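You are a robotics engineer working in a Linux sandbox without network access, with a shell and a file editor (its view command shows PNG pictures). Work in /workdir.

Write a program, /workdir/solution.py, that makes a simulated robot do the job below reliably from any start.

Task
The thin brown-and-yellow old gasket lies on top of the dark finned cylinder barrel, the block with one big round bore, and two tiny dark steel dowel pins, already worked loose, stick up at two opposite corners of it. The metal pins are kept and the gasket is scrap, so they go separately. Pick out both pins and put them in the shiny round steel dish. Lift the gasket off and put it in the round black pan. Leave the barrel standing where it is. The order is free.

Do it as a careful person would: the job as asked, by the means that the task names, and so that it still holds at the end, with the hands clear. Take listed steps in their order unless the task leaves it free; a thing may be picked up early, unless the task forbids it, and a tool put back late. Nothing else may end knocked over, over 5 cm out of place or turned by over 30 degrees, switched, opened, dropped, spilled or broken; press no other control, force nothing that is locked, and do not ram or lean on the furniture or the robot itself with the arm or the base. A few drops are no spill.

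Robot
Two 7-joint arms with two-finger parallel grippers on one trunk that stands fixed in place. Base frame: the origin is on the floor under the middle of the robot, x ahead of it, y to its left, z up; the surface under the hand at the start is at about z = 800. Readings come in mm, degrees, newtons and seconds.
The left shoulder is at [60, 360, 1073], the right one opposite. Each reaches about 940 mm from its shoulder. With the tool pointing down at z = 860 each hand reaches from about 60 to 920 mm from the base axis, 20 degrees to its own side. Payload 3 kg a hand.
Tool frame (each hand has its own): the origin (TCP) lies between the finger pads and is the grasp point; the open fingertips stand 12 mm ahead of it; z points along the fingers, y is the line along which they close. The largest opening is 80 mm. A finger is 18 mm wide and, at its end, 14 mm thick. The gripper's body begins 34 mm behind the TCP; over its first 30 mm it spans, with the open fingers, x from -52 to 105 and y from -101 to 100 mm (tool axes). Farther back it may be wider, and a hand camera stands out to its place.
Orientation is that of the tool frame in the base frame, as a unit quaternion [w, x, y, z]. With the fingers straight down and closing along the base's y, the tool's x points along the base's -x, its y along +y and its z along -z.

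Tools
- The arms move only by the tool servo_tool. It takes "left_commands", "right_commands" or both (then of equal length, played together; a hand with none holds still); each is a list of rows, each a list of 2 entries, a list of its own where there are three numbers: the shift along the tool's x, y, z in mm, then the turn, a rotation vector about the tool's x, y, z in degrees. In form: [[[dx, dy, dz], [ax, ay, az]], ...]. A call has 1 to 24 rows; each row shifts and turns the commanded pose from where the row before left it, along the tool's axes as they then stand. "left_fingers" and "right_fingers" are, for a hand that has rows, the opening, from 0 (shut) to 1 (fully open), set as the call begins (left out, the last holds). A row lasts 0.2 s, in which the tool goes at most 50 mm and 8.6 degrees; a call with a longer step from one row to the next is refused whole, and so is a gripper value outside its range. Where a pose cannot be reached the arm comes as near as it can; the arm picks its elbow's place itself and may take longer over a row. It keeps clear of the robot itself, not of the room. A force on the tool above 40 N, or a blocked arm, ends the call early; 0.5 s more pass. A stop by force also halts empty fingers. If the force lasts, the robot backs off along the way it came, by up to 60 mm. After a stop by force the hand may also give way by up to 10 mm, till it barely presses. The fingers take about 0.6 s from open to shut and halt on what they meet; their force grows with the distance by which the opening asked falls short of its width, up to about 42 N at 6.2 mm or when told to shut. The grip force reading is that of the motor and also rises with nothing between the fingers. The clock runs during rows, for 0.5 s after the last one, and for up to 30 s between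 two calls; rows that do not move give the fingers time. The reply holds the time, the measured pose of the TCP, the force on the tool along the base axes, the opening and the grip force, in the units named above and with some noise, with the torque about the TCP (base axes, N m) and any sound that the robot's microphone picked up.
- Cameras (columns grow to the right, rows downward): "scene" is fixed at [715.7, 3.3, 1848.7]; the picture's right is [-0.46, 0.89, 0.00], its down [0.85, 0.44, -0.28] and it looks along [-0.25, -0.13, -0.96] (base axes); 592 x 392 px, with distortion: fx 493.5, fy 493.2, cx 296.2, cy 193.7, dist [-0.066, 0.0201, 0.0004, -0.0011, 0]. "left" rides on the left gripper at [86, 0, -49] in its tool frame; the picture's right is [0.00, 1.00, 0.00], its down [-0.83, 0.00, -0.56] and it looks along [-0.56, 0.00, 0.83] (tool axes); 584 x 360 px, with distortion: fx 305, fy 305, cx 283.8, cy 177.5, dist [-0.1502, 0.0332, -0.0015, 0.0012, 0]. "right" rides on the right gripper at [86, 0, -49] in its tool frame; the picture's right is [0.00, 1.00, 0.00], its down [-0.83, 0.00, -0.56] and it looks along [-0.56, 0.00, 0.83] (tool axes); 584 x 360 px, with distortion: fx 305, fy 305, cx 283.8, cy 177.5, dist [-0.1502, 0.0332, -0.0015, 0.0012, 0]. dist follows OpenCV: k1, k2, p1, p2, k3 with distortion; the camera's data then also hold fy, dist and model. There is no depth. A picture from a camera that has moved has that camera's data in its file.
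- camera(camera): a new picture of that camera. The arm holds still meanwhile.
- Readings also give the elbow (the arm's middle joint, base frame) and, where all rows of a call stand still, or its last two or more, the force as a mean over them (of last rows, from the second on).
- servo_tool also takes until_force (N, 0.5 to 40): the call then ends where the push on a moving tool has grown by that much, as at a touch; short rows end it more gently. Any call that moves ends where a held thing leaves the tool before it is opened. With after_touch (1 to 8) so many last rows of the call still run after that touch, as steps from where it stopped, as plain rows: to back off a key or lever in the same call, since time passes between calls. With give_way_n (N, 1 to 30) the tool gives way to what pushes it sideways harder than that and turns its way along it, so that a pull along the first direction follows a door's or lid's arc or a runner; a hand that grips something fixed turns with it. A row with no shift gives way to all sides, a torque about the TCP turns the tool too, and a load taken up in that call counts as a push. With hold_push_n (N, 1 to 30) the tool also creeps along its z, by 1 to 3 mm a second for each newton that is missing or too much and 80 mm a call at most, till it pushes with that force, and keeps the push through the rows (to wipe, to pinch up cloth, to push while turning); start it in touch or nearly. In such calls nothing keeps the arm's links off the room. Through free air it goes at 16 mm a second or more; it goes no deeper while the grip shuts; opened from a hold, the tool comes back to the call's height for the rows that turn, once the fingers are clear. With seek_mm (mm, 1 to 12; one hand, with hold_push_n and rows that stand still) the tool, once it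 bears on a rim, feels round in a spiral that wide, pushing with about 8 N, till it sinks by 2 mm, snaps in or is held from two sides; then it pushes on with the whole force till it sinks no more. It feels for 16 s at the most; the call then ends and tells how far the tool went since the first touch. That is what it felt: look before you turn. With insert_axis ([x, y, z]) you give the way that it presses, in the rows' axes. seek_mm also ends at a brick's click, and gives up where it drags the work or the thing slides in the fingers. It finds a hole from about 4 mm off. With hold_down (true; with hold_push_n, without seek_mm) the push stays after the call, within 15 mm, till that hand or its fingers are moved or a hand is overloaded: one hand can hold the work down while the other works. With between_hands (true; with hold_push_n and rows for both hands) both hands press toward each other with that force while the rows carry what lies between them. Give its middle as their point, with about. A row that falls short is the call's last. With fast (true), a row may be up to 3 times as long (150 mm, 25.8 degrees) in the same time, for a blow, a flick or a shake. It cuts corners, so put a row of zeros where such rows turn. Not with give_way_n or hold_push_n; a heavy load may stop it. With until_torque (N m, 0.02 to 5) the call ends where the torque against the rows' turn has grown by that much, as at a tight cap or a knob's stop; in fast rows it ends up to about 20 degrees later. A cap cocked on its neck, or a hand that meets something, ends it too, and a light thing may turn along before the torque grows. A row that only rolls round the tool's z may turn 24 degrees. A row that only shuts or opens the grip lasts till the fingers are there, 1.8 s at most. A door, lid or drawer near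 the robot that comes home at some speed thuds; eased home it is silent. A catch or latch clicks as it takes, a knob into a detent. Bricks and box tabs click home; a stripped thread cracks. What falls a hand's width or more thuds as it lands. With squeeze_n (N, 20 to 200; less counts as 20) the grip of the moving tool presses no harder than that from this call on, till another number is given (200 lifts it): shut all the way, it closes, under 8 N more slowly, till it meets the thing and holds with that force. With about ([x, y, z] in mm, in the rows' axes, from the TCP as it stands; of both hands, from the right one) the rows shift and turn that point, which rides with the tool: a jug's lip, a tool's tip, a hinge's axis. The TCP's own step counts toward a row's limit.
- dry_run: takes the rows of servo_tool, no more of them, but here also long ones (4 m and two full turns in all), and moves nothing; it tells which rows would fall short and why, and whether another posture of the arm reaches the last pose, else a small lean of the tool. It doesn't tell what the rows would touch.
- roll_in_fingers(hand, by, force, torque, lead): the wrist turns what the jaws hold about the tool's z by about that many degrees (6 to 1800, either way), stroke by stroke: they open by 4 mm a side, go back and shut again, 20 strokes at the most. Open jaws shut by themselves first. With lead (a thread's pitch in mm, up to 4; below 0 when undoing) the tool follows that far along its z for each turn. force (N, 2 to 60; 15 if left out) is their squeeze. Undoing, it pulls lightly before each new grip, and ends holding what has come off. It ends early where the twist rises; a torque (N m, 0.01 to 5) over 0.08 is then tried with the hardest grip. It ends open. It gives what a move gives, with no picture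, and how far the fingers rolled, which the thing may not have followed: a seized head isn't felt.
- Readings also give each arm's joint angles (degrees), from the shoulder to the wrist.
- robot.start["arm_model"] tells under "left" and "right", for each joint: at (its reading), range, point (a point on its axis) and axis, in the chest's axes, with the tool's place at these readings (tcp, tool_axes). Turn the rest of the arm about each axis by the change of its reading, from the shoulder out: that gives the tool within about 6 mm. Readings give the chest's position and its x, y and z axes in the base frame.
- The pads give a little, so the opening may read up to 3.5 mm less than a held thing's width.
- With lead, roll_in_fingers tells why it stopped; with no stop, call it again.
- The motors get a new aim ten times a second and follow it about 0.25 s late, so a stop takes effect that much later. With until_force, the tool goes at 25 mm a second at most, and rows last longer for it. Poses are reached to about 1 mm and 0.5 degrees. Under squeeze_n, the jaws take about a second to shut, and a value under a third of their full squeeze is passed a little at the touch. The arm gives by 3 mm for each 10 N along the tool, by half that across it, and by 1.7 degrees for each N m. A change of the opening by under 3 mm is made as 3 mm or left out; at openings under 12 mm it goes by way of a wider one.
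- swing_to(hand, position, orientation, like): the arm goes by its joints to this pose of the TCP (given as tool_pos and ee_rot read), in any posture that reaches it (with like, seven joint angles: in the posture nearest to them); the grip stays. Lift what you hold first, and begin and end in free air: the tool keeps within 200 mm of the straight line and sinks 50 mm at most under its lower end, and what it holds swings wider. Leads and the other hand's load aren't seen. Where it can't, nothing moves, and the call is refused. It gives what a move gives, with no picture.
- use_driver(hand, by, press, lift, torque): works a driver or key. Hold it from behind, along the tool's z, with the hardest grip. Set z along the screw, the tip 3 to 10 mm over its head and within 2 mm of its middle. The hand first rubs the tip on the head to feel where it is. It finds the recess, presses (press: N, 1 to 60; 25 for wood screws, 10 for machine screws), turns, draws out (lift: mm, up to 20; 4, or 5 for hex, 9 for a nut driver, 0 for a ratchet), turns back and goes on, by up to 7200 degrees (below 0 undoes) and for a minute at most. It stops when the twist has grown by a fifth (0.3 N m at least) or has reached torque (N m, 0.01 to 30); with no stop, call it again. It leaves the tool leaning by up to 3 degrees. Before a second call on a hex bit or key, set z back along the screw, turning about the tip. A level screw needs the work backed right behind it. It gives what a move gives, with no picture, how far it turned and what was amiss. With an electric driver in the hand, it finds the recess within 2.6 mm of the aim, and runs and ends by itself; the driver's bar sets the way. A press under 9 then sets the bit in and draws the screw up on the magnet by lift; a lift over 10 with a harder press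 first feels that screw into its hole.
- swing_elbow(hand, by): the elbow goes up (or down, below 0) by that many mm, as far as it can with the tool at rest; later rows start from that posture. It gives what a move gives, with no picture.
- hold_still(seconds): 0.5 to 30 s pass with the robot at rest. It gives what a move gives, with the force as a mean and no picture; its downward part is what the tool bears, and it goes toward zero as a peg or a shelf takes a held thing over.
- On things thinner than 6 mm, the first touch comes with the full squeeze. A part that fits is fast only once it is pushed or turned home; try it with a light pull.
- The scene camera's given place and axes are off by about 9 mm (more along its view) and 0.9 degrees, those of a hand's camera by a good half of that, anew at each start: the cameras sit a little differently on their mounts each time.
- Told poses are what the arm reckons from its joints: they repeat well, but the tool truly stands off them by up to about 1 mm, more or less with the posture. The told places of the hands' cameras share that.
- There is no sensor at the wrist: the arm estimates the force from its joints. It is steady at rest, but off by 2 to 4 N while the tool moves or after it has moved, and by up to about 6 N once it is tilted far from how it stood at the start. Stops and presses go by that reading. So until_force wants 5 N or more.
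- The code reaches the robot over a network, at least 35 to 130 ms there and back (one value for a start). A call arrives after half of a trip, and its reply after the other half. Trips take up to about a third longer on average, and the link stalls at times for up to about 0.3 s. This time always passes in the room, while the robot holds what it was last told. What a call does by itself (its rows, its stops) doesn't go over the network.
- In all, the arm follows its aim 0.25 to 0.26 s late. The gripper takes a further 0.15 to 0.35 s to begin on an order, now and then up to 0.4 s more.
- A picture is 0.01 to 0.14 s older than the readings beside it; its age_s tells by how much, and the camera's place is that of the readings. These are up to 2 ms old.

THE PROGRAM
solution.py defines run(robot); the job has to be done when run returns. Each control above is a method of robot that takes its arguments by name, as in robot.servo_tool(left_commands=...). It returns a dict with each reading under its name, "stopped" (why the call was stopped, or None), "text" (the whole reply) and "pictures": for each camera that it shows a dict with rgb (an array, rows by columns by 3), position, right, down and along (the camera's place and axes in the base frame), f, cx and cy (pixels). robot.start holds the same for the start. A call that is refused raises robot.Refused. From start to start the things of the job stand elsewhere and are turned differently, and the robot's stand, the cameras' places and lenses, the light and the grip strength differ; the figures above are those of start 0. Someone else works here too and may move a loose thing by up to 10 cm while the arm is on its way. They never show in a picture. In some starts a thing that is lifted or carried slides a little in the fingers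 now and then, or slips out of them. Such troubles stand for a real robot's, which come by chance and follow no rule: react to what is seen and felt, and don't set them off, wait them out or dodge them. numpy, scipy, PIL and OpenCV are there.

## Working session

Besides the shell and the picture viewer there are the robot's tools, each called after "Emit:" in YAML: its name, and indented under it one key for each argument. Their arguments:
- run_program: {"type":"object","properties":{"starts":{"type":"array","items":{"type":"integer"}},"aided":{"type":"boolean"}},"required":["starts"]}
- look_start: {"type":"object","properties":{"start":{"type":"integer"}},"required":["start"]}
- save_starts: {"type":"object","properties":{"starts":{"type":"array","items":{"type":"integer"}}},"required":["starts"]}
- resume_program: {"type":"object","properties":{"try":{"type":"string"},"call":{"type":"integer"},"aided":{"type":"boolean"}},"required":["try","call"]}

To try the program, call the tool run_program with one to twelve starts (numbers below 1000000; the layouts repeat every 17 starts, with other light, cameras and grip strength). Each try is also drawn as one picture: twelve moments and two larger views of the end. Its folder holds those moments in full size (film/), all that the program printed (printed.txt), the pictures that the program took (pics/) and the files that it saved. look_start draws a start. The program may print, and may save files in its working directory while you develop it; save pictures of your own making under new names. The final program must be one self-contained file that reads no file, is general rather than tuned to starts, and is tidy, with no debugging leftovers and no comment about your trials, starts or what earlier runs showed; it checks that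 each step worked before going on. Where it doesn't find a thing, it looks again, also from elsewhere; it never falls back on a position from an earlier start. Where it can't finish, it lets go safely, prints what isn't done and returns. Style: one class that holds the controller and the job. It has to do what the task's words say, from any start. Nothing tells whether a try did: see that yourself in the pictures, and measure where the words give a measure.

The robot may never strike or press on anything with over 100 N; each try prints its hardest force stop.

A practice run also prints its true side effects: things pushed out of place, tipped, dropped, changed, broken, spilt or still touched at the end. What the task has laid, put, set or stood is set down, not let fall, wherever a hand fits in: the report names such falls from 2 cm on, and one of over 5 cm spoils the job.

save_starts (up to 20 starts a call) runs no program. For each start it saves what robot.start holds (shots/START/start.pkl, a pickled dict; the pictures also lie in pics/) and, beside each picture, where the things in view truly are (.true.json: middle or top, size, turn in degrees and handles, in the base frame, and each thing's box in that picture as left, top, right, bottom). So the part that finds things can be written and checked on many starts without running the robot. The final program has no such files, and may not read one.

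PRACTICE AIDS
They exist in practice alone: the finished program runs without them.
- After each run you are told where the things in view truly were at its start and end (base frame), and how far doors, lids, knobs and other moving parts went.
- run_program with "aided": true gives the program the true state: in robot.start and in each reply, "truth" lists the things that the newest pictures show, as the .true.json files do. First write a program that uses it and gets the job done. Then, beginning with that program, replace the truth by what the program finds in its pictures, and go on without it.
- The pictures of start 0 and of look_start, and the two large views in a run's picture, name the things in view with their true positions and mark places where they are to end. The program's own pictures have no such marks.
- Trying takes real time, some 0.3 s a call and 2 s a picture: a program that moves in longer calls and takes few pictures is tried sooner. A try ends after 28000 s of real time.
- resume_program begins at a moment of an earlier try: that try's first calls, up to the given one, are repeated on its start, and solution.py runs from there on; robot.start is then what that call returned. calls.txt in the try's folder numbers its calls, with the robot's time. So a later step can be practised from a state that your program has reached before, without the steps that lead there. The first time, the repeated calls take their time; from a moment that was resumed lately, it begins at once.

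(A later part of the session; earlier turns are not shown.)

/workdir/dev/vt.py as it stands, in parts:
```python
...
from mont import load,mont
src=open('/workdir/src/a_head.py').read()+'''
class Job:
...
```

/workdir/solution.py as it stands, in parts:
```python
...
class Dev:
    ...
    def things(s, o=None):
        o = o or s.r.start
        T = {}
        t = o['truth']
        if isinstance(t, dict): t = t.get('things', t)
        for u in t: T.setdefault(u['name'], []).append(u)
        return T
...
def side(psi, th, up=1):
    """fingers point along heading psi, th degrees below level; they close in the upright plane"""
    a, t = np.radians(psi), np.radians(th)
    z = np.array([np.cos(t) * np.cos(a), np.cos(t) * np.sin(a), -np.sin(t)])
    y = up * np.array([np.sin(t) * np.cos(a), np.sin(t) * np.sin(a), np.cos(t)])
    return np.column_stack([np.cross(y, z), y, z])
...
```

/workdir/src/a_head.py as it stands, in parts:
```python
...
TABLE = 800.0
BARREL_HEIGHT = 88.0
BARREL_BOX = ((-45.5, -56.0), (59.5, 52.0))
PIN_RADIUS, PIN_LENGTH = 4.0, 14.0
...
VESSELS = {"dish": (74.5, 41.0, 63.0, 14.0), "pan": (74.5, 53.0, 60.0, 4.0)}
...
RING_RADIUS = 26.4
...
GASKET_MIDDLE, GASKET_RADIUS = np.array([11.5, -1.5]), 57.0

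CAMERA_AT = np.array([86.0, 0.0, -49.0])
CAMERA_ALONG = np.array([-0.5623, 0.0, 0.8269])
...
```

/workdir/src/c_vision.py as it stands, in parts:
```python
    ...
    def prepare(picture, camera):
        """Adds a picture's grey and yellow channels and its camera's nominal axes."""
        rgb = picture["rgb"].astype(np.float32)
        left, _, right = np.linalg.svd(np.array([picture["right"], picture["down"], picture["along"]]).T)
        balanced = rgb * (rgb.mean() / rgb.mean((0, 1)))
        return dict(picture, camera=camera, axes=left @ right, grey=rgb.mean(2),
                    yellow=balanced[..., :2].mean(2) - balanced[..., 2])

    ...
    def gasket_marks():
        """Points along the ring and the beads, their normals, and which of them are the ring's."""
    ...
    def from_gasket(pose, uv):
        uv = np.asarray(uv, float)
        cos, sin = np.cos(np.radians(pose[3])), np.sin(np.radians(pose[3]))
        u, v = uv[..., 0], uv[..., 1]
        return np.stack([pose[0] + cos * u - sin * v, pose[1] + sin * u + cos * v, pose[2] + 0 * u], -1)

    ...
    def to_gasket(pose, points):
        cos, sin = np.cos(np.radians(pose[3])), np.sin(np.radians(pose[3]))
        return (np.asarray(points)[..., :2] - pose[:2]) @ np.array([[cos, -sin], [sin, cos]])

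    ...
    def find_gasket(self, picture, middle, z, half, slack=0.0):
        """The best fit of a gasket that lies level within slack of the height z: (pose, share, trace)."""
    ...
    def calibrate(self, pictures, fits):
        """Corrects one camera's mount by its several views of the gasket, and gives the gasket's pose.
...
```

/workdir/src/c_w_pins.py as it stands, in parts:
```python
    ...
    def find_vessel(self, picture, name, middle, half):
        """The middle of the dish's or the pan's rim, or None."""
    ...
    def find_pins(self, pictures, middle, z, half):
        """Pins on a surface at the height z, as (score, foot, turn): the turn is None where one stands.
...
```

```bash
cd /workdir; python3 - <<'E'
s=open('src/a_head.py').read()
i=s.index('CAMERA_AT =')
s=s[:i]+'''# Sides that the gasket can be slid over, as the direction in its frame and the places to take it by there.
GASKET_SIDES = ((180, ((-26, 25), (-26, -25))), (90, ((40, 30),)), (-90, ((22, -39),)), (0, ((55, 0),)))

SIDE = {"left": 1, "right": -1}
SHOULDER = np.array([60.0, 360.0, 1073.0])
PARKED = np.array([420.0, 470.0, 1150.0])
CAMERA_AT, CAMERA_ALONG = np.array([86.0, 0.0, -49.0]), np.array([-0.5623, 0.0, 0.8269])
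FINGER_TIP, FULL_OPENING, PIN_OPENING, GASKET_OPENING = 12.7, 80.0, 26.0, 30.0
BODY_BOXES = (((-32, -101, -100), (32, 101, -34)), ((-52, -48, -75), (105, 48, -34)))
# Joint angles that tell the arm's postures apart: one for pointing down, three for pointing ahead.
DOWN_POSTURE = [0, -20, 0, 125, 0, 70, 0]
AHEAD_POSTURES = ([45, 20, -10, 125, -120, 35, 55], [-53, -67, 106, 160, -6, -25, 0], [-20, 20, 10, 125, 120, 35, -130])
TRAVEL_HEIGHT, SWING_HEIGHT = TABLE + 115, TABLE + 280

# Where to look for things, as (x, y, distance), and from which sides to look closely, as (inward yaw, pitch).
SURVEY = ((600, -140, 380), (560, 220, 380), (720, -340, 360), (430, -330, 340), (470, 400, 340), (720, 100, 300),
          (480, 0, 280), (700, -120, 280), (720, 400, 340), (600, -560, 340), (330, 150, 300), (330, -150, 300))
VIEWS = ((-50, 22), (0, 0), (80, 0), (35, 15), (-40, 0), (40, -15), (0, -20), (-40, -20))

UP = np.array([0.0, 0.0, 1.0])
STILL = [[0, 0, 0], [0, 0, 0]]
'''
open('src/a_head.py','w').write(s)
E
cat > src/b_motion.py <<'E'


class GasketJob:
    """Moves the arms, reads the pictures and does the job. A step that cannot be done raises RuntimeError."""

    def __init__(self, robot):
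        self.robot, self.now = robot, robot.start
        self.mount = {hand: np.zeros(6) for hand in SIDE}
        self.marks, self.normals, self.on_ring = self.gasket_marks()
        self.body = np.vstack([self.box_points(*box) for box in BODY_BOXES])
        self.barrel = None  # the pose of the gasket where it belongs on the barrel
        self.gasket = None
        self.vessels = {}
        self.standing = []  # feet of the pins that stand on the barrel
        self.in_dish = []  # places of the pins in the dish, from its middle
        self.lost_at = []  # places where a pin left the fingers and has not been found yet
        self.missed = []  # places where the fingers found no pin

    # ------------------------------------------------------------------ poses: (position, axes as columns)

    @staticmethod
    def level(heading):
        return np.array([np.cos(np.radians(heading)), np.sin(np.radians(heading)), 0.0])

    @staticmethod
    def pointing_down(yaw, pitch=0.0):
        """With no yaw the camera is on the robot's side; pitch lifts it and turns the fingers under it."""
        return Rotation.from_euler("ZY", [yaw, 180 + pitch], degrees=True).as_matrix()

    def pointing_ahead(self, hand, heading, slope):
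        """One finger above the other, sloping down along the heading, with the camera on the outer side."""
        along = np.cos(np.radians(slope)) * self.level(heading) - np.sin(np.radians(slope)) * UP
        across = SIDE[hand] * self.level(heading + 90)
        return np.column_stack([across, np.cross(along, across), along])

    @staticmethod
    def yaws(hand, yaw, period):
        """The yaws a period apart that the wrist can take, the easiest first."""
        strain = lambda angle: abs(angle + 35 * SIDE[hand])
        return sorted((angle for angle in yaw + np.arange(-360, 361, period) if strain(angle) <= 100), key=strain)

    @staticmethod
    def bearing(hand, point):
        """The heading from the hand's shoulder to a point."""
        return np.degrees(np.arctan2(point[1] - SIDE[hand] * SHOULDER[1], point[0] - SHOULDER[0]))

    def pose(self, hand):
        return (np.array(self.now[f"{hand}_tool_pos"], float),
                Rotation.from_quat(np.roll(self.now[f"{hand}_ee_rot"], -1)).as_matrix())

    # ------------------------------------------------------------------ room for the hand

    @staticmethod
    def box_points(low, high):
        edges = [np.linspace(a, b, int((b - a) / 9) + 2) for a, b in zip(low, high)]
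        points = np.stack(np.meshgrid(*edges), -1).reshape(-1, 3)
        return points[np.any((points == low) | (points == high), 1)]

    def finger_points(self, opening):
        finger = self.box_points((-9, opening / 2, -34), (9, opening / 2 + 14, FINGER_TIP))
        return np.vstack([finger, finger * (1, -1, 1)])

    def over_barrel(self, points, margin):
        uv = self.to_gasket(self.barrel, points)
        return np.all((uv > np.array(BARREL_BOX[0]) - margin) & (uv < np.array(BARREL_BOX[1]) + margin), -1)

    def relief(self, points, margin=0.0):
        """The height of the highest known thing within the margin of each point."""
        distance = lambda middle: np.linalg.norm(points[..., :2] - middle[:2], axis=-1)
        height = np.full(points.shape[:-1], TABLE)
        for name, middle in self.vessels.items():
            rim, rim_height, floor, floor_height = VESSELS[name]
            inside = TABLE + np.interp(distance(middle) + margin, (floor, rim - 3), (floor_height, rim_height))
            height = np.where(distance(middle) < rim + 2 + margin, inside, height)
        if self.barrel is not None:
            height = np.where(self.over_barrel(points, margin), self.barrel[2], height)
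        for foot in self.standing:
            height = np.where(distance(foot) < PIN_RADIUS + margin, foot[2] + PIN_LENGTH, height)
        return height

    def gap(self, pose, tool_points, margin=5.0):
        """The least height of these points of the hand over the known things."""
        points = pose[0] + tool_points @ pose[1].T
        return np.min(points[:, 2] - self.relief(points, margin))

    def has_room(self, pose, opening):
        """Whether the body is clear at this pose, and the fingers at most touch what is under them."""
        return self.gap(pose, self.body) > 4 and self.gap(pose, self.finger_points(opening), 3.0) > -4

    # ------------------------------------------------------------------ moving

    def rows(self, hand, poses, step, turn):
        """Rows that lead straight from the hand's present pose through these poses."""
        rows, (position, axes) = [], self.pose(hand)
        for end, end_axes in poses:
            rotation = Rotation.from_matrix(axes.T @ end_axes).as_rotvec(degrees=True)
            count = int(np.ceil(max(np.linalg.norm(end - position) / step, np.linalg.norm(rotation) / turn, 0.01)))
            for index in range(count):
                turned = axes @ Rotation.from_rotvec(rotation * index / count, degrees=True).as_matrix()
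                rows.append([((end - position) @ turned / count).tolist(), (rotation / count).tolist()])
            position, axes = end, end_axes
        return rows

    def reaches(self, hand, poses):
        reply = self.robot.dry_run(**{f"{hand}_commands": self.rows(hand, poses, 4000, 360)})
        return "every row is in reach" in reply["text"]

    def play(self, hand, rows, opening=None, **options):
        """Plays rows until they end or the robot stops them. True if they all ran."""
        if opening is not None:
            options[f"{hand}_fingers"] = opening / FULL_OPENING
        for first in range(0, len(rows), 24):
            self.now = self.robot.servo_tool(**{f"{hand}_commands": rows[first:first + 24]}, **options)
            if self.now["stopped"]:
                return False
        return True

    def follow(self, hand, poses, step=40.0, opening=None, **options):
        """Moves through the poses. True if the hand arrived at the last one."""
        ran = self.play(hand, self.rows(hand, poses, step, 8.0), opening, **options)
        position, axes = self.pose(hand)
        askew = np.degrees(Rotation.from_matrix(axes.T @ poses[-1][1]).magnitude())
        return ran and np.linalg.norm(position - poses[-1][0]) < 5 and askew < 3

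    def shift(self, hand, by, step=15.0):
        position, axes = self.pose(hand)
        return self.follow(hand, [(position + by, axes)], step)

    def grip(self, hand, opening):
        self.play(hand, [STILL] * 4, opening, squeeze_n=20)

    def way_over(self, hand, pose):
        """Poses that lead to this one with the whole hand above everything on the table in between."""
        position, axes = self.pose(hand)
        rotation = Rotation.from_matrix(axes.T @ pose[1]).as_rotvec()
        hull, poses = np.vstack([self.body, self.finger_points(FULL_OPENING)]), []
        for share in np.linspace(0, 1, 4):
            point, turned = position + share * (pose[0] - position), axes @ Rotation.from_rotvec(share * rotation).as_matrix()
            poses.append((np.append(point[:2], max(point[2], TRAVEL_HEIGHT - np.min(hull @ turned[2]))), turned))
        return poses + [pose]

    def travel(self, hand, pose, opening=None):
        """Goes to a pose over the things on the table. False, without moving, where it is out of reach."""
        way = self.way_over(hand, pose)
        return self.reaches(hand, way) and self.follow(hand, way, opening=opening)

    def swing(self, hand, pose, posture):
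        """Rises, and goes by the joints to a pose high over the table. True if the arm could."""
        self.shift(hand, UP * max(SWING_HEIGHT - self.pose(hand)[0][2], 0), 30.0)
        try:
            self.now = self.robot.swing_to(hand=hand, position=pose[0].tolist(), like=posture,
                                           orientation=np.roll(Rotation.from_matrix(pose[1]).as_quat(), 1).tolist())
        except self.robot.Refused:
            return False
        return not self.now["stopped"]

    def park(self, hand):
        pose = (PARKED * (1, SIDE[hand], 1), self.pointing_down(-20 * SIDE[hand]))
        position, axes = self.pose(hand)
        if np.linalg.norm(position - pose[0]) < 20:
            return
        wrist_is_down = abs(self.now[f"{hand}_joint angles"][4]) < 60 and axes[2, 2] < -0.85
        if not (wrist_is_down and self.travel(hand, pose) or self.swing(hand, pose, DOWN_POSTURE)):
            raise RuntimeError(f"the {hand} hand cannot get out of the way")

    def work_with(self, hand):
        self.park("left" if hand == "right" else "right")

    def touch_down(self, hand, position, tolerance):
        """Lowers the hand until it touches, and eases off. True if that was at this position's height."""
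        axes = self.pose(hand)[1]
        for _ in range(2):
            if self.follow(hand, [(position + 5 * UP, axes)], 5.0, until_force=6):
                self.follow(hand, [(position - tolerance * UP, axes)], 1.5, until_force=5)
            touched, height = bool(self.now["stopped"]), self.pose(hand)[0][2] - position[2]
            self.shift(hand, 2.5 * UP)
            if height < tolerance:
                return touched
        return False
E
cat > src/d_look.py <<'E'

    # ------------------------------------------------------------------ looking

    def picture(self, hand):
        self.play(hand, [STILL])
        return self.prepare(self.robot.camera(camera=hand)["pictures"][hand], hand)

    def look(self, hand, target, distance, axes, opening=FULL_OPENING):
        """A picture of the target from that distance, or from as near as is safe. None if out of reach."""
        position = np.array(target[:3], float) - axes @ (distance * CAMERA_ALONG + CAMERA_AT)
        while np.min(position[2] + np.vstack([self.body, self.finger_points(FULL_OPENING)]) @ axes[2]) < TRAVEL_HEIGHT:
            position = position - 5 * axes @ CAMERA_ALONG
        return self.picture(hand) if self.travel(hand, (position, axes), opening) else None

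    def views(self, hand, target, distance, count=3, first=0):
        """Pictures of the target from different sides."""
        pictures = []
        for yaw, pitch in VIEWS[first:] + VIEWS[:first]:
            picture = self.look(hand, target, distance, self.pointing_down(-SIDE[hand] * yaw, pitch))
            pictures += [] if picture is None else [picture]
            if len(pictures) == count:
                break
        if not pictures:
            raise RuntimeError(f"the {hand} hand cannot look at {np.round(target[:3])}")
        return pictures

    def survey(self):
        """Looks over the table from more and more places until the barrel, the dish and the pan are found."""
        for x, y, distance in SURVEY:
            hand = "left" if y > 0 else "right"
            self.work_with(hand)
            picture, = self.views(hand, (x, y, TABLE), distance, count=1, first=3)
            hints = {name: self.find_vessel(picture, name, (x, y), 380) for name in VESSELS if name not in self.vessels}
            for name, hint in hints.items():
                if hint is not None:
                    self.vessels[name] = hint
                    if not self.see_vessel(hand, name):
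                        del self.vessels[name]
            if self.barrel is None:
                hint, _, _ = self.find_gasket(picture, (x, y), TABLE + BARREL_HEIGHT, 300, slack=12)
                if hint is not None and self.see_gasket(hand, hint, slack=12):
                    self.barrel = self.gasket
            if self.barrel is not None and len(self.vessels) == len(VESSELS):
                return
        missing = [name for name in VESSELS if name not in self.vessels] + ["barrel"] * (self.barrel is None)
        raise RuntimeError("not found: the " + " and the ".join(missing))

    def see_vessel(self, hand, name, axes=None):
        """Finds a vessel again near where it was, from farther and farther. Axes keep a loaded hand as it is."""
        for index, distance in enumerate((250, 310, 380)):
            if axes is None:
                picture, = self.views(hand, self.vessels[name], distance, count=1, first=3 + index)
            else:
                picture = self.look(hand, self.vessels[name], distance, axes, opening=None)
            found = None if picture is None else self.find_vessel(picture, name, self.vessels[name], 150)
            if found is not None:
                self.vessels[name] = found
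                return True
        return False

    def vessel_stays(self, hand, name):
        """Whether two pictures from where the hand is, a second apart, show the vessel in its known place."""
        for pause in (0, 4):
            self.play(hand, [STILL] * pause)
            found = self.find_vessel(self.picture(hand), name, self.vessels[name], 30)
            if found is None or np.linalg.norm(found - self.vessels[name]) > 9:
                return False
        return True

    def see_gasket(self, hand, near, half=60, slack=0.0):
        """Finds the gasket lying level near a place, at that place's height."""
        for first in (1, 3, 2):
            picture, = self.views(hand, near, 170 + half / 2, count=1, first=first)
            pose, share, _ = self.find_gasket(picture, near, near[2], half, slack)
            if share > 0.5:
                self.gasket = pose
                return True
        return False

    def inspect_barrel(self, hand):
        """Measures the barrel by its gasket, and this hand's camera with it. Gives the pictures."""
        for attempt in range(4):
            pictures = self.views(hand, self.barrel, 160, first=attempt)
            fits = [self.find_gasket(picture, self.barrel, self.barrel[2], 110, slack=12) for picture in pictures]
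            good = [(picture, fit) for picture, fit in zip(pictures, fits) if fit[1] > 0.5]
            if len(good) >= 2:
                mount = self.mount[hand]
                pose, share = self.calibrate(*zip(*good))
                if share > 0.45 and np.linalg.norm(pose[:2] - self.barrel[:2]) < 25:
                    self.barrel = self.gasket = pose
                    return pictures
                self.mount[hand] = mount
            self.barrel = good[-1][1][0] if good else None
            if not good:
                self.survey()
                self.work_with(hand)
        raise RuntimeError("the barrel cannot be measured")
E
cat > src/e_pins.py <<'E'

    # ------------------------------------------------------------------ the pins

    def holds_pin(self, hand):
        return 4.5 < self.now[f"{hand}_grip_width"] < PIN_LENGTH + 3

    def untried(self, pins):
        """Those pins at places that have not been gripped in vain twice."""
        return [pin for pin in pins if sum(np.linalg.norm(pin[1] - place) < 8 for place in self.missed) < 2]

    def pins_on_barrel(self, hand):
        pins = self.find_pins(self.inspect_barrel(hand), self.from_gasket(self.barrel, GASKET_MIDDLE), self.barrel[2], 60)
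        pins = [pin for pin in pins if self.over_barrel(pin[1], 0)]
        self.standing = [foot for score, foot, turn in pins if turn is None and score > 1.5]
        return self.untried(pins)

    def pins_in_dish(self, hand):
        """Where the dish shows pins, from its middle."""
        if not self.see_vessel(hand, "dish"):
            raise RuntimeError("the dish is gone")
        floor = np.append(self.vessels["dish"][:2], TABLE + VESSELS["dish"][3])
        pins = self.find_pins(self.views(hand, floor, 190), floor, floor[2], 62)
        return [foot - floor for score, foot, _ in pins if score > 1.1 and np.linalg.norm(foot - floor) < 62][:2]

    def stray_pin(self, hand, middle, first):
        """A pin on the table or in the pan around a place: hints from a wide view, checked from close by."""
        wide = self.views(hand, np.append(middle[:2], TABLE), 270, count=1, first=first)
        hints = self.untried(self.find_pins(wide, middle, TABLE, 130))
        for _, hint, _ in [pin for pin in hints if pin[0] > 0.8 and self.relief(pin[1]) < TABLE + 8][:3]:
            z = float(self.relief(hint))
            pins = self.untried(self.find_pins(self.views(hand, hint, 190), hint, z, 20))
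            if pins and pins[0][0] > 0.9:
                return pins[0]
        return None

    def next_pin(self, hand):
        """A pin that is not in the dish yet. None where a lost one turns out to lie in the dish."""
        if self.lost_at:
            pin = self.stray_pin(hand, self.lost_at[-1], 3)
            if pin is not None:
                return pin
            seen = self.pins_in_dish(hand)
            if len(seen) > len(self.in_dish):
                self.in_dish = seen
                self.lost_at.pop()
                return None
        pins = self.pins_on_barrel(hand)
        if pins and pins[0][0] > 1.5:
            return pins[0]
        centres = self.lost_at or [self.barrel]
        offsets = [np.zeros(3)] * 2 + [170 * self.level(heading) for heading in range(0, 360, 45)]
        for index, offset in enumerate(offsets):
            for centre in centres:
                try:
                    pin = self.stray_pin(hand, centre[:3] + offset, 2 * index % len(VIEWS))
                except RuntimeError:
                    continue
                if pin is not None:
                    return pin
        if pins and pins[0][0] > 0.9:
            return pins[0]
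        raise RuntimeError("a pin is not to be found")

    def pin_poses(self, hand, foot, turn):
        """Poses at which the fingertips touch down on both sides of a pin, the easiest first."""
        if turn is None:
            yaws = self.yaws(hand, -45 * SIDE[hand], 15)
        else:
            yaws = self.yaws(hand, turn, 180) + self.yaws(hand, turn + 90, 180)
        for pitch in (0, 15, -15, 30, -30, 42):
            for yaw in yaws:
                axes = self.pointing_down(yaw, pitch)
                position = foot - axes @ (-5 * np.sign(pitch), 0, FINGER_TIP)
                position[2] = foot[2] - np.min(self.finger_points(0) @ axes[2])
                yield position, axes

    def pick_pin(self, hand, foot, turn):
        """Takes a pin and lifts it clear. True if the fingers hold it."""
        self.standing = [other for other in self.standing if np.linalg.norm(other - foot) > 8]
        for position, axes in self.pin_poses(hand, foot, turn):
            hover = (position + 28 * UP, axes)
            if (self.has_room((position, axes), PIN_OPENING)
                    and self.reaches(hand, self.way_over(hand, hover) + [(position, axes)])):
                break
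        else:
            return False
        if self.travel(hand, hover, PIN_OPENING) and self.touch_down(hand, position, 6):
            self.grip(hand, 0)
            if not self.holds_pin(hand):
                self.grip(hand, PIN_OPENING)
        self.follow(hand, [(position + 23 * UP, axes)], 5.0)
        return self.holds_pin(hand)

    def dish_pose(self, hand):
        """A pose at which the fingertips touch the dish's floor, away from a pin that is there already."""
        floor = np.append(self.vessels["dish"][:2], TABLE + VESSELS["dish"][3])
        outward = self.bearing(hand, floor)
        spots = [22 * self.level(outward + angle) for angle in (180, 135, -135, 90, -90, 0)]
        spots.sort(key=lambda spot: -min([np.linalg.norm(spot - pin) for pin in self.in_dish] + [36]))
        for yaw, pitch in ((-20 * SIDE[hand], 0), (outward, -12), (outward, -22), (outward, 15)):
            axes = self.pointing_down(yaw, pitch)
            for spot in spots:
                pose = (floor + spot - axes[:, 2] * FINGER_TIP + UP * 9 * abs(axes[2, 0]), axes)
                if self.has_room(pose, PIN_OPENING) and self.reaches(hand, self.way_over(hand, pose)):
                    return pose
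        raise RuntimeError("the dish is out of reach")

    def way_round(self, start, goal):
        """Level points from start to goal that keep off the barrel's openings and the pan as far as can be."""
        low, high = np.array(BARREL_BOX[0]) - 50, np.array(BARREL_BOX[1]) + 50
        corners = list(self.from_gasket(self.barrel, (low, (high[0], low[1]), high, (low[0], high[1]))))
        u, v = self.to_gasket(self.barrel, start)
        exits = [start] + list(self.from_gasket(self.barrel, ((low[0], v), (high[0], v), (u, low[1]), (u, high[1]))))
        detours = [[]] + [[corners[(first + sense * index) % 4] for index in range(count)]
                          for first in range(4) for sense, count in ((1, 1), (1, 2), (-1, 2))]

        def points(way):
            legs = [np.linspace(a[:2], b[:2], int(np.linalg.norm(b[:2] - a[:2]) / 12) + 2)[1:] for a, b in zip(way, way[1:])]
            return np.vstack([start[:2]] + legs)

        def cost(path):
            risk = (1 + 8 * self.over_barrel(path, 30) + 20 * self.over_barrel(path, 0)
                    + 20 * (np.linalg.norm(path - self.vessels["pan"][:2], axis=1) < 100)
                    + 100 * (np.linalg.norm(path - self.barrel[:2], axis=1) < RING_RADIUS + 5))
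            return risk[1:] @ np.linalg.norm(np.diff(path, axis=0), axis=1)

        return min((points([start, exit_, *detour, goal]) for exit_ in exits for detour in detours), key=cost)

    def carry_pin(self, hand, pose):
        """Carries the pin low over the table to above the pose. True if it arrived there."""
        position, axes = self.pose(hand)
        path = self.way_round(position, pose[0])
        rotation = Rotation.from_matrix(axes.T @ pose[1]).as_rotvec()
        turned = [axes @ Rotation.from_rotvec(share * rotation).as_matrix() for share in np.linspace(0, 1, len(path))]
        hull = np.vstack([self.body, self.finger_points(2 * PIN_RADIUS)])
        heights = [max(TABLE + 70, 12 - self.gap((np.append(point, 0), axes), hull, 12.0)) for point, axes in zip(path, turned)]
        heights = np.max(np.array(heights) - 6.0 * np.abs(np.subtract.outer(*[np.arange(len(path))] * 2)), 1)
        return self.follow(hand, [(np.append(point, z), axes) for point, z, axes in zip(path, heights, turned)], 14.0)

    def place_pin(self, hand):
        """Sets the pin down on the dish's floor. False where it leaves the fingers before that."""
        for _ in range(5):
            position, axes = self.dish_pose(hand)
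            ready = self.carry_pin(hand, (position, axes)) and self.vessel_stays(hand, "dish")
            if ready and self.holds_pin(hand) and self.touch_down(hand, position, 8) and self.holds_pin(hand):
                self.grip(hand, PIN_OPENING)
                self.in_dish.append(position * (1, 1, 0) - self.vessels["dish"] * (1, 1, 0))
                self.shift(hand, 45 * UP)
                return True
            if not self.holds_pin(hand):
                return False
            if not self.see_vessel(hand, "dish", axes) and self.holds_pin(hand):
                break
            if not self.holds_pin(hand):
                return False
        raise RuntimeError("a pin cannot be set down in the dish")

    def move_pins(self, hand):
        self.work_with(hand)
        for _ in range(14):
            if len(self.in_dish) == 2:
                seen = self.pins_in_dish(hand)
                if len(seen) == 2:
                    return
                self.in_dish, self.lost_at = seen, [self.vessels["dish"]]
            pin = self.next_pin(hand)
            if pin is None:
                continue
            _, foot, turn = pin
            if not self.pick_pin(hand, foot, turn):
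                self.missed.append(foot)
                continue
            if foot[2] < self.barrel[2] - 20:
                self.lost_at = sorted(self.lost_at, key=lambda place: np.linalg.norm(place[:2] - foot[:2]))[1:]
            if not self.place_pin(hand):
                self.lost_at.append(self.pose(hand)[0])
        raise RuntimeError("the pins keep getting away")
E
cat > src/f_gasket.py <<'E'

    # ------------------------------------------------------------------ the gasket

    def holds_gasket(self, hand):
        """Whether the shut fingers stand apart by the gasket's thickness, in the mean of several readings."""
        widths = []
        for _ in range(3):
            self.play(hand, [STILL])
            widths.append(self.now[f"{hand}_grip_width"])
        return 0.55 < np.mean(widths) < 4

    def grip_pose(self, hand, place, heading):
        """The pose at which the fingers close on both faces of a place, the upper one just over it."""
        axes, slope = self.pointing_ahead(hand, heading, 30), np.radians(30)
        upper_tip = place + 10.5 * self.level(heading) + 3 * UP
        return upper_tip - FINGER_TIP * axes[:, 2] - SIDE[hand] * axes[:, 1] * (17 * np.tan(slope) + 1) / 2, axes

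    def slide_needed(self, side, place, heading):
        """How far the gasket has yet to go over that side for the lower finger to stay off the barrel."""
        outward = self.level(self.barrel[3] + side)
        tips = [self.from_gasket(self.gasket, place) + 10.5 * self.level(heading) + width * self.level(heading + 90)
                for width in (-9, 9)]
        return np.max(self.from_gasket(self.barrel, BARREL_BOX) @ outward) - np.min(np.array(tips) @ outward)

    def gasket_grips(self, hand, side, places):
        """Places and headings to take the gasket by once it overhangs that side, where the hand has room."""
        outward = self.barrel[3] + side
        for askew in (0, -14, 14, -28, 28, -42, 42):
            for place in places[::SIDE[hand]]:
                heading = outward + 180 + askew * SIDE[hand]
                slid = self.from_gasket(self.gasket, place) + self.level(outward) * self.slide_needed(side, place, heading)
                position, axes = self.grip_pose(hand, slid, heading)
                off_bearing = (SIDE[hand] * (heading - self.bearing(hand, position)) + 180) % 360 - 180
                if -70 < off_bearing < 110 and all(self.gap((position - back * self.level(heading), axes), self.body, 8.0) > 5
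                                                   for back in (0, 25)):
                    yield place, heading

    def slide_gasket(self, hand, side, place, heading):
        """Drags the gasket under two fingertips until it overhangs enough. Gives the height it was felt at."""
        outward, felt = self.barrel[3] + side, None
        axes = self.pointing_down(self.yaws(hand, outward, 180)[0])
        for _ in range(8):
            needed = self.slide_needed(side, place, heading)
            if needed < 2:
                return felt
            position = self.from_gasket(self.gasket, -24 * self.level(side)[:2]) + FINGER_TIP * UP
            if self.travel(hand, (position + 25 * UP, axes), 40.0) and self.touch_down(hand, position, 6):
                count = int(np.ceil(min(needed, 30) / 1.5))
                stroke = [(self.level(outward) @ axes * min(needed + 1, 32) / count).tolist(), [0, 0, 0]]
                self.play(hand, [STILL] * 4 + [stroke] * count, hold_push_n=9)
                felt = self.pose(hand)[0][2] - FINGER_TIP
            self.shift(hand, 40 * UP)
            if not self.see_gasket(hand, self.gasket):
                break
        raise RuntimeError("the gasket does not slide over the barrel's edge")

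    def line_up(self, hand, poses):
        """Swings to above the first pose in a posture from which the arm can go through all of them."""
        above = (np.append(poses[0][0][:2], SWING_HEIGHT), poses[0][1])
        return any(self.swing(hand, above, posture) and self.reaches(hand, poses) for posture in AHEAD_POSTURES)

    def pinch_gasket(self, hand, pose, heading):
        """Reaches round the overhanging edge, shuts and lifts. Lets go where it was, if nothing is felt."""
        position, axes = pose
        before, lifted = (position - 25 * self.level(heading), axes), (position + 45 * UP, axes)
        if not self.line_up(hand, [before, pose, lifted]):
            return False
        if (self.follow(hand, [(before[0] + 40 * UP, axes)], opening=GASKET_OPENING)
                and self.follow(hand, [before], 5.0, until_force=8)):
            self.follow(hand, [pose], 3.0, until_force=6)
            if np.linalg.norm(self.pose(hand)[0] - position) < 6:
                self.grip(hand, 0)
                self.follow(hand, [lifted], 4.0)
                if self.holds_gasket(hand):
                    return True
                self.follow(hand, [pose], 4.0, until_force=6)
                self.grip(hand, GASKET_OPENING)
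            self.shift(hand, -25 * self.level(heading), 5.0)
        return False

    def take_gasket(self, hand):
        """Takes the gasket off the barrel. Gives where its middle then is in the tool's frame."""
        sides = [(side, places) for side, places in GASKET_SIDES if next(self.gasket_grips(hand, side, places), None)]
        if not sides:
            raise RuntimeError("there is no room to take the gasket")
        (side, places), height = sides[0], self.gasket[2]
        for attempt in range(5):
            grips = list(self.gasket_grips(hand, side, places))
            if not grips:
                break
            place, heading = grips[attempt // 2 % len(grips)]
            height = self.slide_gasket(hand, side, place, heading) or height
            spot = np.append(self.from_gasket(self.gasket, place)[:2], height)
            position, axes = self.grip_pose(hand, spot, heading)
            if self.pinch_gasket(hand, (position, axes), heading):
                middle = self.from_gasket(self.gasket, GASKET_MIDDLE) - spot
                return np.array([middle @ axes[:, 0], 0, middle @ self.level(heading) + FINGER_TIP - 10.5])
            self.park(hand)
            if not self.see_gasket(hand, self.gasket):
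                break
        raise RuntimeError("the gasket cannot be gripped")

    def laying_poses(self, hand, middle):
        """Poses at which the held gasket's far edge meets the pan's floor near the wall, the easiest first."""
        floor = np.append(self.vessels["pan"][:2], TABLE + VESSELS["pan"][3] + 1)
        for slope in (54, 62, 70):
            for off_bearing in (40, 25, 55, 10, 70, -5, -20, 85, -35):
                heading = self.bearing(hand, floor) + off_bearing * SIDE[hand]
                axes = self.pointing_ahead(hand, heading, slope)
                pose = (floor + 48 * self.level(heading) - axes @ (middle + (0, 0, GASKET_RADIUS)), axes)
                if self.has_room(pose, FULL_OPENING):
                    yield pose

    def lay_gasket(self, hand, middle):
        """Stands the gasket's far edge in the pan and lets it down over the lower finger."""
        for _ in range(5):
            position = self.pose(hand)[0]
            high = self.barrel[2] + 10 + middle[2] + GASKET_RADIUS
            for pose in self.laying_poses(hand, middle):
                way = [(np.append(position[:2], high), self.pose(hand)[1]), (np.append(pose[0][:2], high), pose[1])]
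                if self.reaches(hand, way + [pose, (pose[0] - 15 * pose[1][:, 2], pose[1])]):
                    break
            else:
                pose = next(self.laying_poses(hand, middle), None)
                if pose is None or not self.line_up(hand, [pose]):
                    break
                continue
            ready = self.follow(hand, way, 16.0) and self.vessel_stays(hand, "pan")
            if not self.holds_gasket(hand):
                return
            if ready:
                self.follow(hand, [(pose[0] + 15 * UP, pose[1])], 5.0, until_force=6)
                self.follow(hand, [pose], 2.0, until_force=5)
                if np.linalg.norm(self.pose(hand)[0] - pose[0]) < 12:
                    for opening in (40.0, FULL_OPENING):
                        self.grip(hand, opening)
                    self.shift(hand, -15 * pose[1][:, 2], 3.0)
                    self.shift(hand, 90 * UP)
                    return
                self.follow(hand, way[1:], 16.0)
            if not self.see_vessel(hand, "pan", pose[1]):
                break
        raise RuntimeError("the gasket cannot be laid in the pan")

    def gasket_in_pan(self, hand):
        if not self.see_vessel(hand, "pan"):
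            raise RuntimeError("the pan is gone")
        floor = np.append(self.vessels["pan"][:2], TABLE + VESSELS["pan"][3] + 1)
        return (self.see_gasket(hand, floor, 45, slack=8)
                and np.linalg.norm(self.from_gasket(self.gasket, GASKET_MIDDLE)[:2] - floor[:2]) < 35)

    def move_gasket(self, hand):
        self.work_with(hand)
        self.see_vessel(hand, "pan")
        self.inspect_barrel(hand)
        self.lay_gasket(hand, self.take_gasket(hand))
        self.park(hand)
        if not self.gasket_in_pan(hand):
            raise RuntimeError("the gasket is not seen in the pan")

    # ------------------------------------------------------------------ the job

    def let_go(self, hand):
        """Sets what the hand may hold down on whatever is under it, and parks the hand."""
        if 0.55 < self.now[f"{hand}_grip_width"] < PIN_LENGTH + 3:
            position, axes = self.pose(hand)
            self.follow(hand, [(np.append(position[:2], TABLE + FINGER_TIP), axes)], 4.0, until_force=6)
            self.shift(hand, 2.5 * UP)
            self.grip(hand, 40.0)
            self.shift(hand, 60 * UP)
        self.park(hand)

    def attempt(self, what, step, *arguments):
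        """Does a step. Where it fails, says what is not done."""
        try:
            step(*arguments)
            return True
        except (RuntimeError, self.robot.Refused) as trouble:
            print(f"Not done: {what} ({trouble}).")
            return False

    def run(self):
        if self.attempt("the pins and the gasket are still on the barrel", self.survey):
            dish_is_right = self.vessels["dish"][1] < self.vessels["pan"][1]
            pin_hand, gasket_hand = ("right", "left") if dish_is_right else ("left", "right")
            if self.attempt("not both pins are in the dish", self.move_pins, pin_hand):
                print("Both pins are in the dish.")
            self.attempt(f"the {pin_hand} hand is not clear", self.let_go, pin_hand)
            if self.standing:
                print("Not done: the gasket is not in the pan (a pin still stands on it).")
            elif self.attempt("the gasket is not in the pan", self.move_gasket, gasket_hand):
                print("The gasket is in the pan.")
        for hand in SIDE:
            self.attempt(f"the {hand} hand is not clear", self.let_go, hand)


def run(robot):
    GasketJob(robot).run()
E
cat > dev/trace.py <<'E'


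# ---- dev tracing
import functools, time as _time, traceback as _tb
_LOG = open('log.txt', 'w'); _D = [0]
def _f(a):
    if isinstance(a, dict): return 'pic' if 'rgb' in a else '{}'
    if isinstance(a, np.ndarray): return str(np.round(a, 1).tolist()) if a.size <= 6 else ('z' + str(np.round(a[:, 2], 2).tolist()) if a.shape == (3, 3) else 'arr%d' % len(a))
    if isinstance(a, (list, tuple)): return '(' + ','.join(_f(x) for x in (a if len(a) < 7 else list(a[:3]) + ['..%d' % len(a)] + [a[-1]])) + ')'
    if isinstance(a, (float, np.floating)): return '%.2f' % a
    return str(a)
def _wrap(name):
    fn = getattr(GasketJob, name)
    @functools.wraps(fn)
    def w(self, *a, **k):
        short = name in ('follow', 'grip', 'reaches', 'find_pins', 'find_gasket', 'find_vessel', 'calibrate', 'picture', 'slide_needed_')
        args = ' '.join(_f(x) for x in ((a[0], a[1][-1]) + a[2:] if name in ('follow', 'reaches') else a))
        if not short: _LOG.write('  ' * _D[0] + f'> {name} {args}\n')
        _D[0] += 1; t0 = _time.process_time()
        try: r = fn(self, *a, **k)
        except Exception as e:
            _LOG.write('  ' * _D[0] + f'! {name} {e!r}\n'); _LOG.flush(); raise
        finally: _D[0] -= 1
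        ex = ''
        if name in ('follow', 'grip', 'swing'):
            h = a[0]; n = self.now
            ex = f" | t{n['t']} p{n[h+'_tool_pos']} F{n[h+'_contact_force']} w{n[h+'_grip_width']} {(n['stopped'] or '')[:70]}" + (f" q{[int(x) for x in n[h+'_joint angles']]}" if name == 'swing' or r is False else '')
        if name == 'picture':
            self._n = getattr(self, '_n', 0) + 1; ex = ' #%d' % self._n
            import pickle; pickle.dump(dict(pic={k: v for k, v in r.items() if k not in ('grey', 'yellow')}, cam=a[0], mount=self.mount[a[0]], tag=''), open('snap_%03d.pkl' % self._n, 'wb'))
        if name == 'calibrate': ex = ' mount ' + _f(self.mount[a[0][0]['camera']]); args = ''
        rr = r[:2] if name == 'find_gasket' else r[:4] if name == 'find_pins' else r
        if not (name == 'reaches' and r): _LOG.write('  ' * _D[0] + (f'{name} {args} -> ' if short else f'< {name} ') + _f(rr) + ex + (' cpu%.1f' % (_time.process_time() - t0) if name.startswith('find') else '') + '\n')
        _LOG.flush()
        return r
    setattr(GasketJob, name, w)
for _n in '''follow grip reaches swing touch_down picture survey see_vessel vessel_stays see_gasket inspect_barrel find_pins find_gasket find_vessel calibrate
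 pins_on_barrel pins_in_dish stray_pin next_pin pick_pin dish_pose carry_pin place_pin move_pins holds_gasket slide_gasket line_up pinch_gasket take_gasket lay_gasket gasket_in_pan move_gasket let_go'''.split():
    if hasattr(GasketJob, _n): _wrap(_n)
E
cat > dev/build.sh <<'E'
#!/bin/bash
# usage: build.sh [extra dev files]
cd /workdir; cat src/[a-z]_*.py "$@" > solution.py; python3 -m pyflakes solution.py 2>/dev/null; python3 -c "import ast;ast.parse(open('solution.py').read())"; wc -l solution.py
E
chmod +x dev/build.sh; ls src; dev/build.sh dev/trace.py
```

```text
a_head.py
b_motion.py
c_vision.py
c_w_pins.py
d_look.py
e_pins.py
f_gasket.py
983 solution.py
```

Emit:
run_program:
  starts: [0,1]

```text
start 0: the program ran to its end; ended at 249 s after 190 calls; force stops 0; side effects: none; picture: runs/016_start0/film.png
truly, at the start (base frame, mm): dowel pin middle [545.0, -30.0, 896.0], turned -90.0 degrees; steel parts dish middle [684.0, -271.0, 821.0], turned -70.0 degrees; dowel pin middle [515.0, 30.0, 896.0], turned -90.0 degrees; old head gasket middle [545.0, -6.0, 889.0], turned -90.0 degrees; drain pan middle [493.0, 160.0, 826.0], turned 96.0 degrees; cylinder barrel middle [540.0, -2.0, 844.0], turned -90.0 degrees; petrol bottle middle [782.0, 79.0, 843.0], turned 149.0 degrees
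truly, at the end (base frame, mm): dowel pin middle [662.0, -272.0, 821.0], turned -101.0 degrees; steel parts dish middle [684.0, -271.0, 821.0], turned -70.0 degrees; dowel pin middle [704.0, -267.0, 821.0], turned -101.0 degrees; old head gasket middle [495.0, 154.0, 805.0], turned -83.0 degrees; drain pan middle [493.0, 160.0, 826.0], turned 96.0 degrees; air filter box middle [684.0, 488.0, 843.0], turned -90.0 degrees
Both pins are in the dish.
The gasket is in the pan.

start 1: the program ran to its end; ended at 2161 s after 1809 calls; force stops 0; side effects: none; picture: runs/016_start1/film.png
truly, at the start (base frame, mm): dowel pin middle [595.0, -80.0, 896.0], turned -90.0 degrees; steel parts dish middle [496.0, -413.0, 821.0], turned -150.0 degrees; dowel pin middle [565.0, -20.0, 896.0], turned -90.0 degrees; old head gasket middle [595.0, -56.0, 889.0], turned -90.0 degrees; drain pan middle [466.0, 173.0, 826.0], turned 120.0 degrees; air filter box middle [734.0, 438.0, 843.0], turned -90.0 degrees; bottle cap middle [897.0, 138.0, 843.0], turned 149.0 degrees; petrol bottle middle [832.0, 29.0, 843.0], turned 149.0 degrees; cylinder barrel middle [590.0, -52.0, 844.0], turned -90.0 degrees; pliers middle [920.0, 320.0, 808.0], turned 38.0 degrees
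truly, at the end (base frame, mm): dowel pin middle [457.0, -408.0, 821.0], turned -101.0 degrees; steel parts dish middle [496.0, -413.0, 821.0], turned -150.0 degrees; dowel pin middle [565.0, -20.0, 896.0], turned -90.0 degrees; old head gasket middle [596.0, -56.0, 889.0], turned -90.0 degrees; drain pan middle [466.0, 173.0, 826.0], turned 120.0 degrees; air filter box middle [734.0, 438.0, 843.0], turned -90.0 degrees; pressure plate middle [684.0, 545.0, 812.0], turned -90.0 degrees; large spanner middle [650.0, 625.0, 804.0], turned 144.0 degrees
Not done: not both pins are in the dish (a pin is not to be found).
Not done: the gasket is not in the pan (a pin still stands on it).
```

```bash
cd /workdir; cut -c1-200 runs/016_start0/log.txt | grep -v "^ *follow.*True" | head -150
```

```text
> survey 
  picture right -> pic #1
  find_vessel pic dish (600,-140) 380 -> [685.0, -271.0, 841.0] cpu0.1
  find_vessel pic pan (600,-140) 380 -> [489.0, 155.0, 853.0] cpu0.1
  > see_vessel right dish
    picture right -> pic #2
    find_vessel pic dish [685.0, -271.0, 841.0] 150 -> [683.0, -270.0, 841.0] cpu0.0
  < see_vessel True
  > see_vessel right pan
    picture right -> pic #3
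    find_vessel pic pan [489.0, 155.0, 853.0] 150 -> [492.0, 159.0, 853.0] cpu0.0
  < see_vessel True
  find_gasket pic (600,-140) 888.00 300 -> ([527.1, -0.3, 888.0, -0.5],0.55) cpu0.4
  > see_gasket right [527.1, -0.3, 888.0, -0.5]
    picture right -> pic #4
    find_gasket pic [527.1, -0.3, 888.0, -0.5] 888.05 60 12 -> ([529.0, 0.1, 889.9, 0.9],0.82) cpu0.1
  < see_gasket True
< survey None
> move_pins right
  > next_pin right
    > pins_on_barrel right
      > inspect_barrel right
        picture right -> pic #5
        picture right -> pic #6
        picture right -> pic #7
        find_gasket pic [529.0, 0.1, 889.9, 0.9] 889.92 110 -> ([530.5, 0.3, 891.2, 0.7],0.92) cpu0.1
        find_gasket pic [529.0, 0.1, 889.9, 0.9] 889.92 110 -> ([529.1, -0.0, 890.6, 0.7],0.89) cpu0.1
        find_gasket pic [529.0, 0.1, 889.9, 0.9] 889.92 110 -> ([529.6, -1.7, 891.0, 0.7],0.87) cpu0.1
        calibrate  -> ([530.4, -0.6, 889.2, 0.6],0.91) mount [-0.9, -1.0, 2.3, -0.4, 0.1, 0.1]
      < inspect_barrel (pic,pic,pic)
      find_pins (pic,pic,pic) [541.9, -2.0, 889.2] 889.21 60 -> ((2.78,[545.4, -30.5, 889.2],None),(2.51,[514.9, 29.0, 889.2],None),(1.14,[571.4, -35.0, 889.2],0),(0.96,[571.4, 32.5, 889.2],0)) cpu1.2
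    < pins_on_barrel ((2.78,[545.4, -30.5, 889.2],None),(2.51,[514.9, 29.0, 889.2],None),(1.14,[571.4, -35.0, 889.2],0),..8,(0.63,[571.4, -19.5, 889.2],0))
  < next_pin (2.78,[545.4, -30.5, 889.2],None)
  > pick_pin right [545.4, -30.5, 889.2] None
    > touch_down right [545.4, -30.5, 901.9] 6
      follow right ([545.4, -30.5, 895.9],z[0.0, -0.0, -1.0]) 1.50 -> False | t39.5 p[545.4, -29.7, 900.7] F[-2.3, -0.4, -0.3] w25.6 stopped in row 8 (right hand): the force on the tool changed by as 
    < touch_down True
    grip right 0 -> None | t43.3 p[545.0, -29.9, 902.7] F[-1.1, 0.6, -0.2] w7.7 
  < pick_pin True
  > place_pin right
    > dish_pose right
    < dish_pose ([661.2, -273.1, 826.7],z[0.0, 0.0, -1.0])
    > carry_pin right ([661.2, -273.1, 826.7],z[0.0, 0.0, -1.0])
    < carry_pin True
    > vessel_stays right dish
      picture right -> pic #8
      find_vessel pic dish [683.0, -270.0, 841.0] 30 -> [684.0, -271.0, 841.0] cpu0.0
      picture right -> pic #9
      find_vessel pic dish [683.0, -270.0, 841.0] 30 -> [684.0, -271.0, 841.0] cpu0.0
    < vessel_stays True
    > touch_down right [661.2, -273.1, 826.7] 8
      follow right ([661.2, -273.1, 818.7],z[-0.0, 0.0, -1.0]) 1.50 -> False | t58.4 p[661.4, -272.2, 827.3] F[-1.4, 0.3, 0.2] w7.7 stopped in row 5 (right hand): the force on the tool changed by as m
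    < touch_down True
    grip right 26.00 -> None | t60.8 p[661.5, -272.3, 829.9] F[-0.8, -0.5, 0.7] w25.6 
  < place_pin True
  > next_pin right
    > pins_on_barrel right
      > inspect_barrel right
        picture right -> pic #10
        picture right -> pic #11
        picture right -> pic #12
        find_gasket pic [530.4, -0.6, 889.2, 0.6] 889.21 110 -> ([530.9, -0.3, 889.4, 0.6],0.90) cpu0.1
        find_gasket pic [530.4, -0.6, 889.2, 0.6] 889.21 110 -> ([530.8, -0.4, 889.0, 0.6],0.92) cpu0.1
        find_gasket pic [530.4, -0.6, 889.2, 0.6] 889.21 110 -> ([530.7, -0.3, 889.5, 0.6],0.87) cpu0.1
        calibrate  -> ([530.8, -0.4, 889.6, 0.5],0.92) mount [-1.0, -0.9, 2.0, -0.4, 0.1, 0.2]
      < inspect_barrel (pic,pic,pic)
      find_pins (pic,pic,pic) [542.3, -1.8, 889.6] 889.56 60 -> ((2.50,[515.8, 29.7, 889.6],None),(1.05,[571.3, -34.8, 889.6],0),(0.81,[570.8, 31.7, 889.6],0),(0.77,[559.8, -45.3, 889.6],60)) cpu1.1
    < pins_on_barrel ((2.50,[515.8, 29.7, 889.6],None),(1.05,[571.3, -34.8, 889.6],0),(0.81,[570.8, 31.7, 889.6],0),..8,(0.53,[559.8, 25.7, 889.6],75))
  < next_pin (2.50,[515.8, 29.7, 889.6],None)
  > pick_pin right [515.8, 29.7, 889.6] None
    > touch_down right [515.8, 29.7, 902.3] 6
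      follow right ([515.8, 29.7, 896.3],z[-0.0, -0.0, -1.0]) 1.50 -> False | t85.8 p[516.4, 29.6, 899.5] F[-1.8, 0.1, 1.1] w25.3 stopped in row 8 (right hand): the force on the tool changed by as muc
    < touch_down True
    grip right 0 -> None | t89.1 p[516.5, 29.7, 902.0] F[-1.9, -0.1, 0.3] w7.7 
  < pick_pin True
  > place_pin right
    > dish_pose right
    < dish_pose ([704.8, -266.9, 826.7],z[0.0, 0.0, -1.0])
    > carry_pin right ([704.8, -266.9, 826.7],z[0.0, 0.0, -1.0])
    < carry_pin True
    > vessel_stays right dish
      picture right -> pic #13
      find_vessel pic dish [683.0, -270.0, 841.0] 30 -> [689.0, -271.0, 841.0] cpu0.0
      picture right -> pic #14
      find_vessel pic dish [683.0, -270.0, 841.0] 30 -> [689.0, -271.0, 841.0] cpu0.0
    < vessel_stays True
    > touch_down right [704.8, -266.9, 826.7] 8
      follow right ([704.8, -266.9, 818.7],z[0.0, 0.0, -1.0]) 1.50 -> False | t108.7 p[704.8, -266.9, 827.0] F[-1.5, 0.0, 0.5] w7.4 stopped in row 6 (right hand): the force on the tool changed by as m
    < touch_down True
    grip right 26.00 -> None | t111.3 p[704.8, -266.9, 829.2] F[-1.9, -0.3, -0.4] w25.6 
  < place_pin True
  > pins_in_dish right
    > see_vessel right dish
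      picture right -> pic #15
      find_vessel pic dish [683.0, -270.0, 841.0] 150 -> [684.0, -270.0, 841.0] cpu0.0
    < see_vessel True
    picture right -> pic #16
    picture right -> pic #17
    picture right -> pic #18
    find_pins (pic,pic,pic) [684.0, -270.0, 814.0] 814.00 62 -> ((2.34,[705.0, -267.0, 814.0],None),(2.03,[662.0, -272.5, 814.0],None),(0.32,[630.0, -263.5, 814.0],165),(0.32,[739.0, -249.5, 814.0],90
  < pins_in_dish ([21.0, 3.0, 0.0],[-22.0, -2.5, 0.0])
< move_pins None
> let_go right
< let_go None
> move_gasket left
  > see_vessel left pan
    picture left -> pic #19
    find_vessel pic pan [492.0, 159.0, 853.0] 150 -> [491.0, 157.0, 853.0] cpu0.0
  < see_vessel True
  > inspect_barrel left
    picture left -> pic #20
    picture left -> pic #21
    picture left -> pic #22
    find_gasket pic [530.8, -0.4, 889.6, 0.5] 889.56 110 -> ([531.4, -1.0, 888.4, 0.1],0.92) cpu0.1
    find_gasket pic [530.8, -0.4, 889.6, 0.5] 889.56 110 -> ([530.3, -2.0, 888.6, 0.1],0.94) cpu0.1
    find_gasket pic [530.8, -0.4, 889.6, 0.5] 889.56 110 -> ([527.8, -1.2, 888.1, -0.0],0.92) cpu0.1
    calibrate  -> ([529.6, -0.1, 888.9, 0.0],0.93) mount [1.5, -0.6, -0.7, -0.1, 0.1, 0.1]
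  < inspect_barrel (pic,pic,pic)
  > take_gasket left
    > slide_gasket left 180 (-26,25) 360.02
      > touch_down left [553.6, -0.1, 901.6] 6
        follow left ([553.6, -0.1, 895.6],z[-0.0, -0.0, -1.0]) 1.50 -> False | t157.2 p[554.1, -0.3, 902.0] F[-0.9, -0.4, 1.1] w40.0 stopped in row 7 (left hand): the force on the tool changed by as m
      < touch_down True
      follow left ([524.8, 0.3, 941.7],z[0.0, -0.0, -1.0]) 15.00 -> False | t164.7 p[522.2, 0.4, 936.9] F[0.4, -0.1, 0.2] w40.0 
      > see_gasket left [529.6, -0.1, 888.9, 0.0]
        picture left -> pic #23
        find_gasket pic [529.6, -0.1, 888.9, 0.0] 888.88 60 0.00 -> ([509.0, -0.2, 888.9, 0.6],0.80) cpu0.0
      < see_gasket True
      > touch_down left [533.0, -0.0, 901.6] 6
        follow left ([533.0, -0.0, 895.6],z[0.0, -0.0, -1.0]) 1.50 -> False | t173.5 p[533.1, 0.0, 902.0] F[0.2, -1.1, 0.7] w40.0 stopped in row 7 (left hand): the force on the tool changed by as much
      < touch_down True
      follow left ([525.3, 0.1, 941.7],z[0.01, -0.0, -1.0]) 15.00 -> False | t178.2 p[523.3, -0.1, 937.0] F[-0.6, -0.5, -0.5] w40.0 
      > see_gasket left [509.0, -0.2, 888.9, 0.6]
        picture left -> pic #24
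        find_gasket pic [509.0, -0.2, 888.9, 0.6] 888.88 60 0.00 -> ([502.4, -0.4, 888.9, 0.4],0.76) cpu0.0
      < see_gasket True
      > touch_down left [526.4, -0.2, 901.6] 6
        follow left ([526.4, -0.2, 895.6],z[0.0, 0.0, -1.0]) 1.50 -> False | t187.2 p[526.6, -0.6, 901.9] F[-0.5, -0.5, 0.3] w40.0 stopped in row 7 (left hand): the force on the tool changed by as muc
      < touch_down True
      follow left ([525.6, -0.3, 941.8],z[0.01, -0.0, -1.0]) 15.00 -> False | t191.0 p[522.7, 0.0, 936.7] F[0.1, -1.2, -0.8] w40.0 
      > see_gasket left [502.4, -0.4, 888.9, 0.4]
        picture left -> pic #25
        find_gasket pic [502.4, -0.4, 888.9, 0.4] 888.88 60 0.00 -> ([501.5, -0.3, 888.9, 0.5],0.78) cpu0.0
      < see_gasket True
    < slide_gasket 889.10
    > pinch_gasket left ([472.1, 24.5, 893.8],z[0.87, 0.0, -0.5]) 360.02
      > line_up left (([447.1, 24.4, 893.8],z[0.87, 0.0, -0.5]),([472.1, 24.5, 893.8],z[0.87, 0.0, -0.5]),([472.1, 24.5, 938.8],z[0.87, 0.0, -0.5]))
        > swing left ([447.1, 24.4, 1080.0],z[0.87, 0.0, -0.5]) (45,20,-10,..7,55)
        < swing True | t198.1 p[447.2, 24.1, 1080.2] F[4.6, -0.1, 0.5] w80.0  q[51, -15, -3, 145, -88, 41, 26]
      < line_up True
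```

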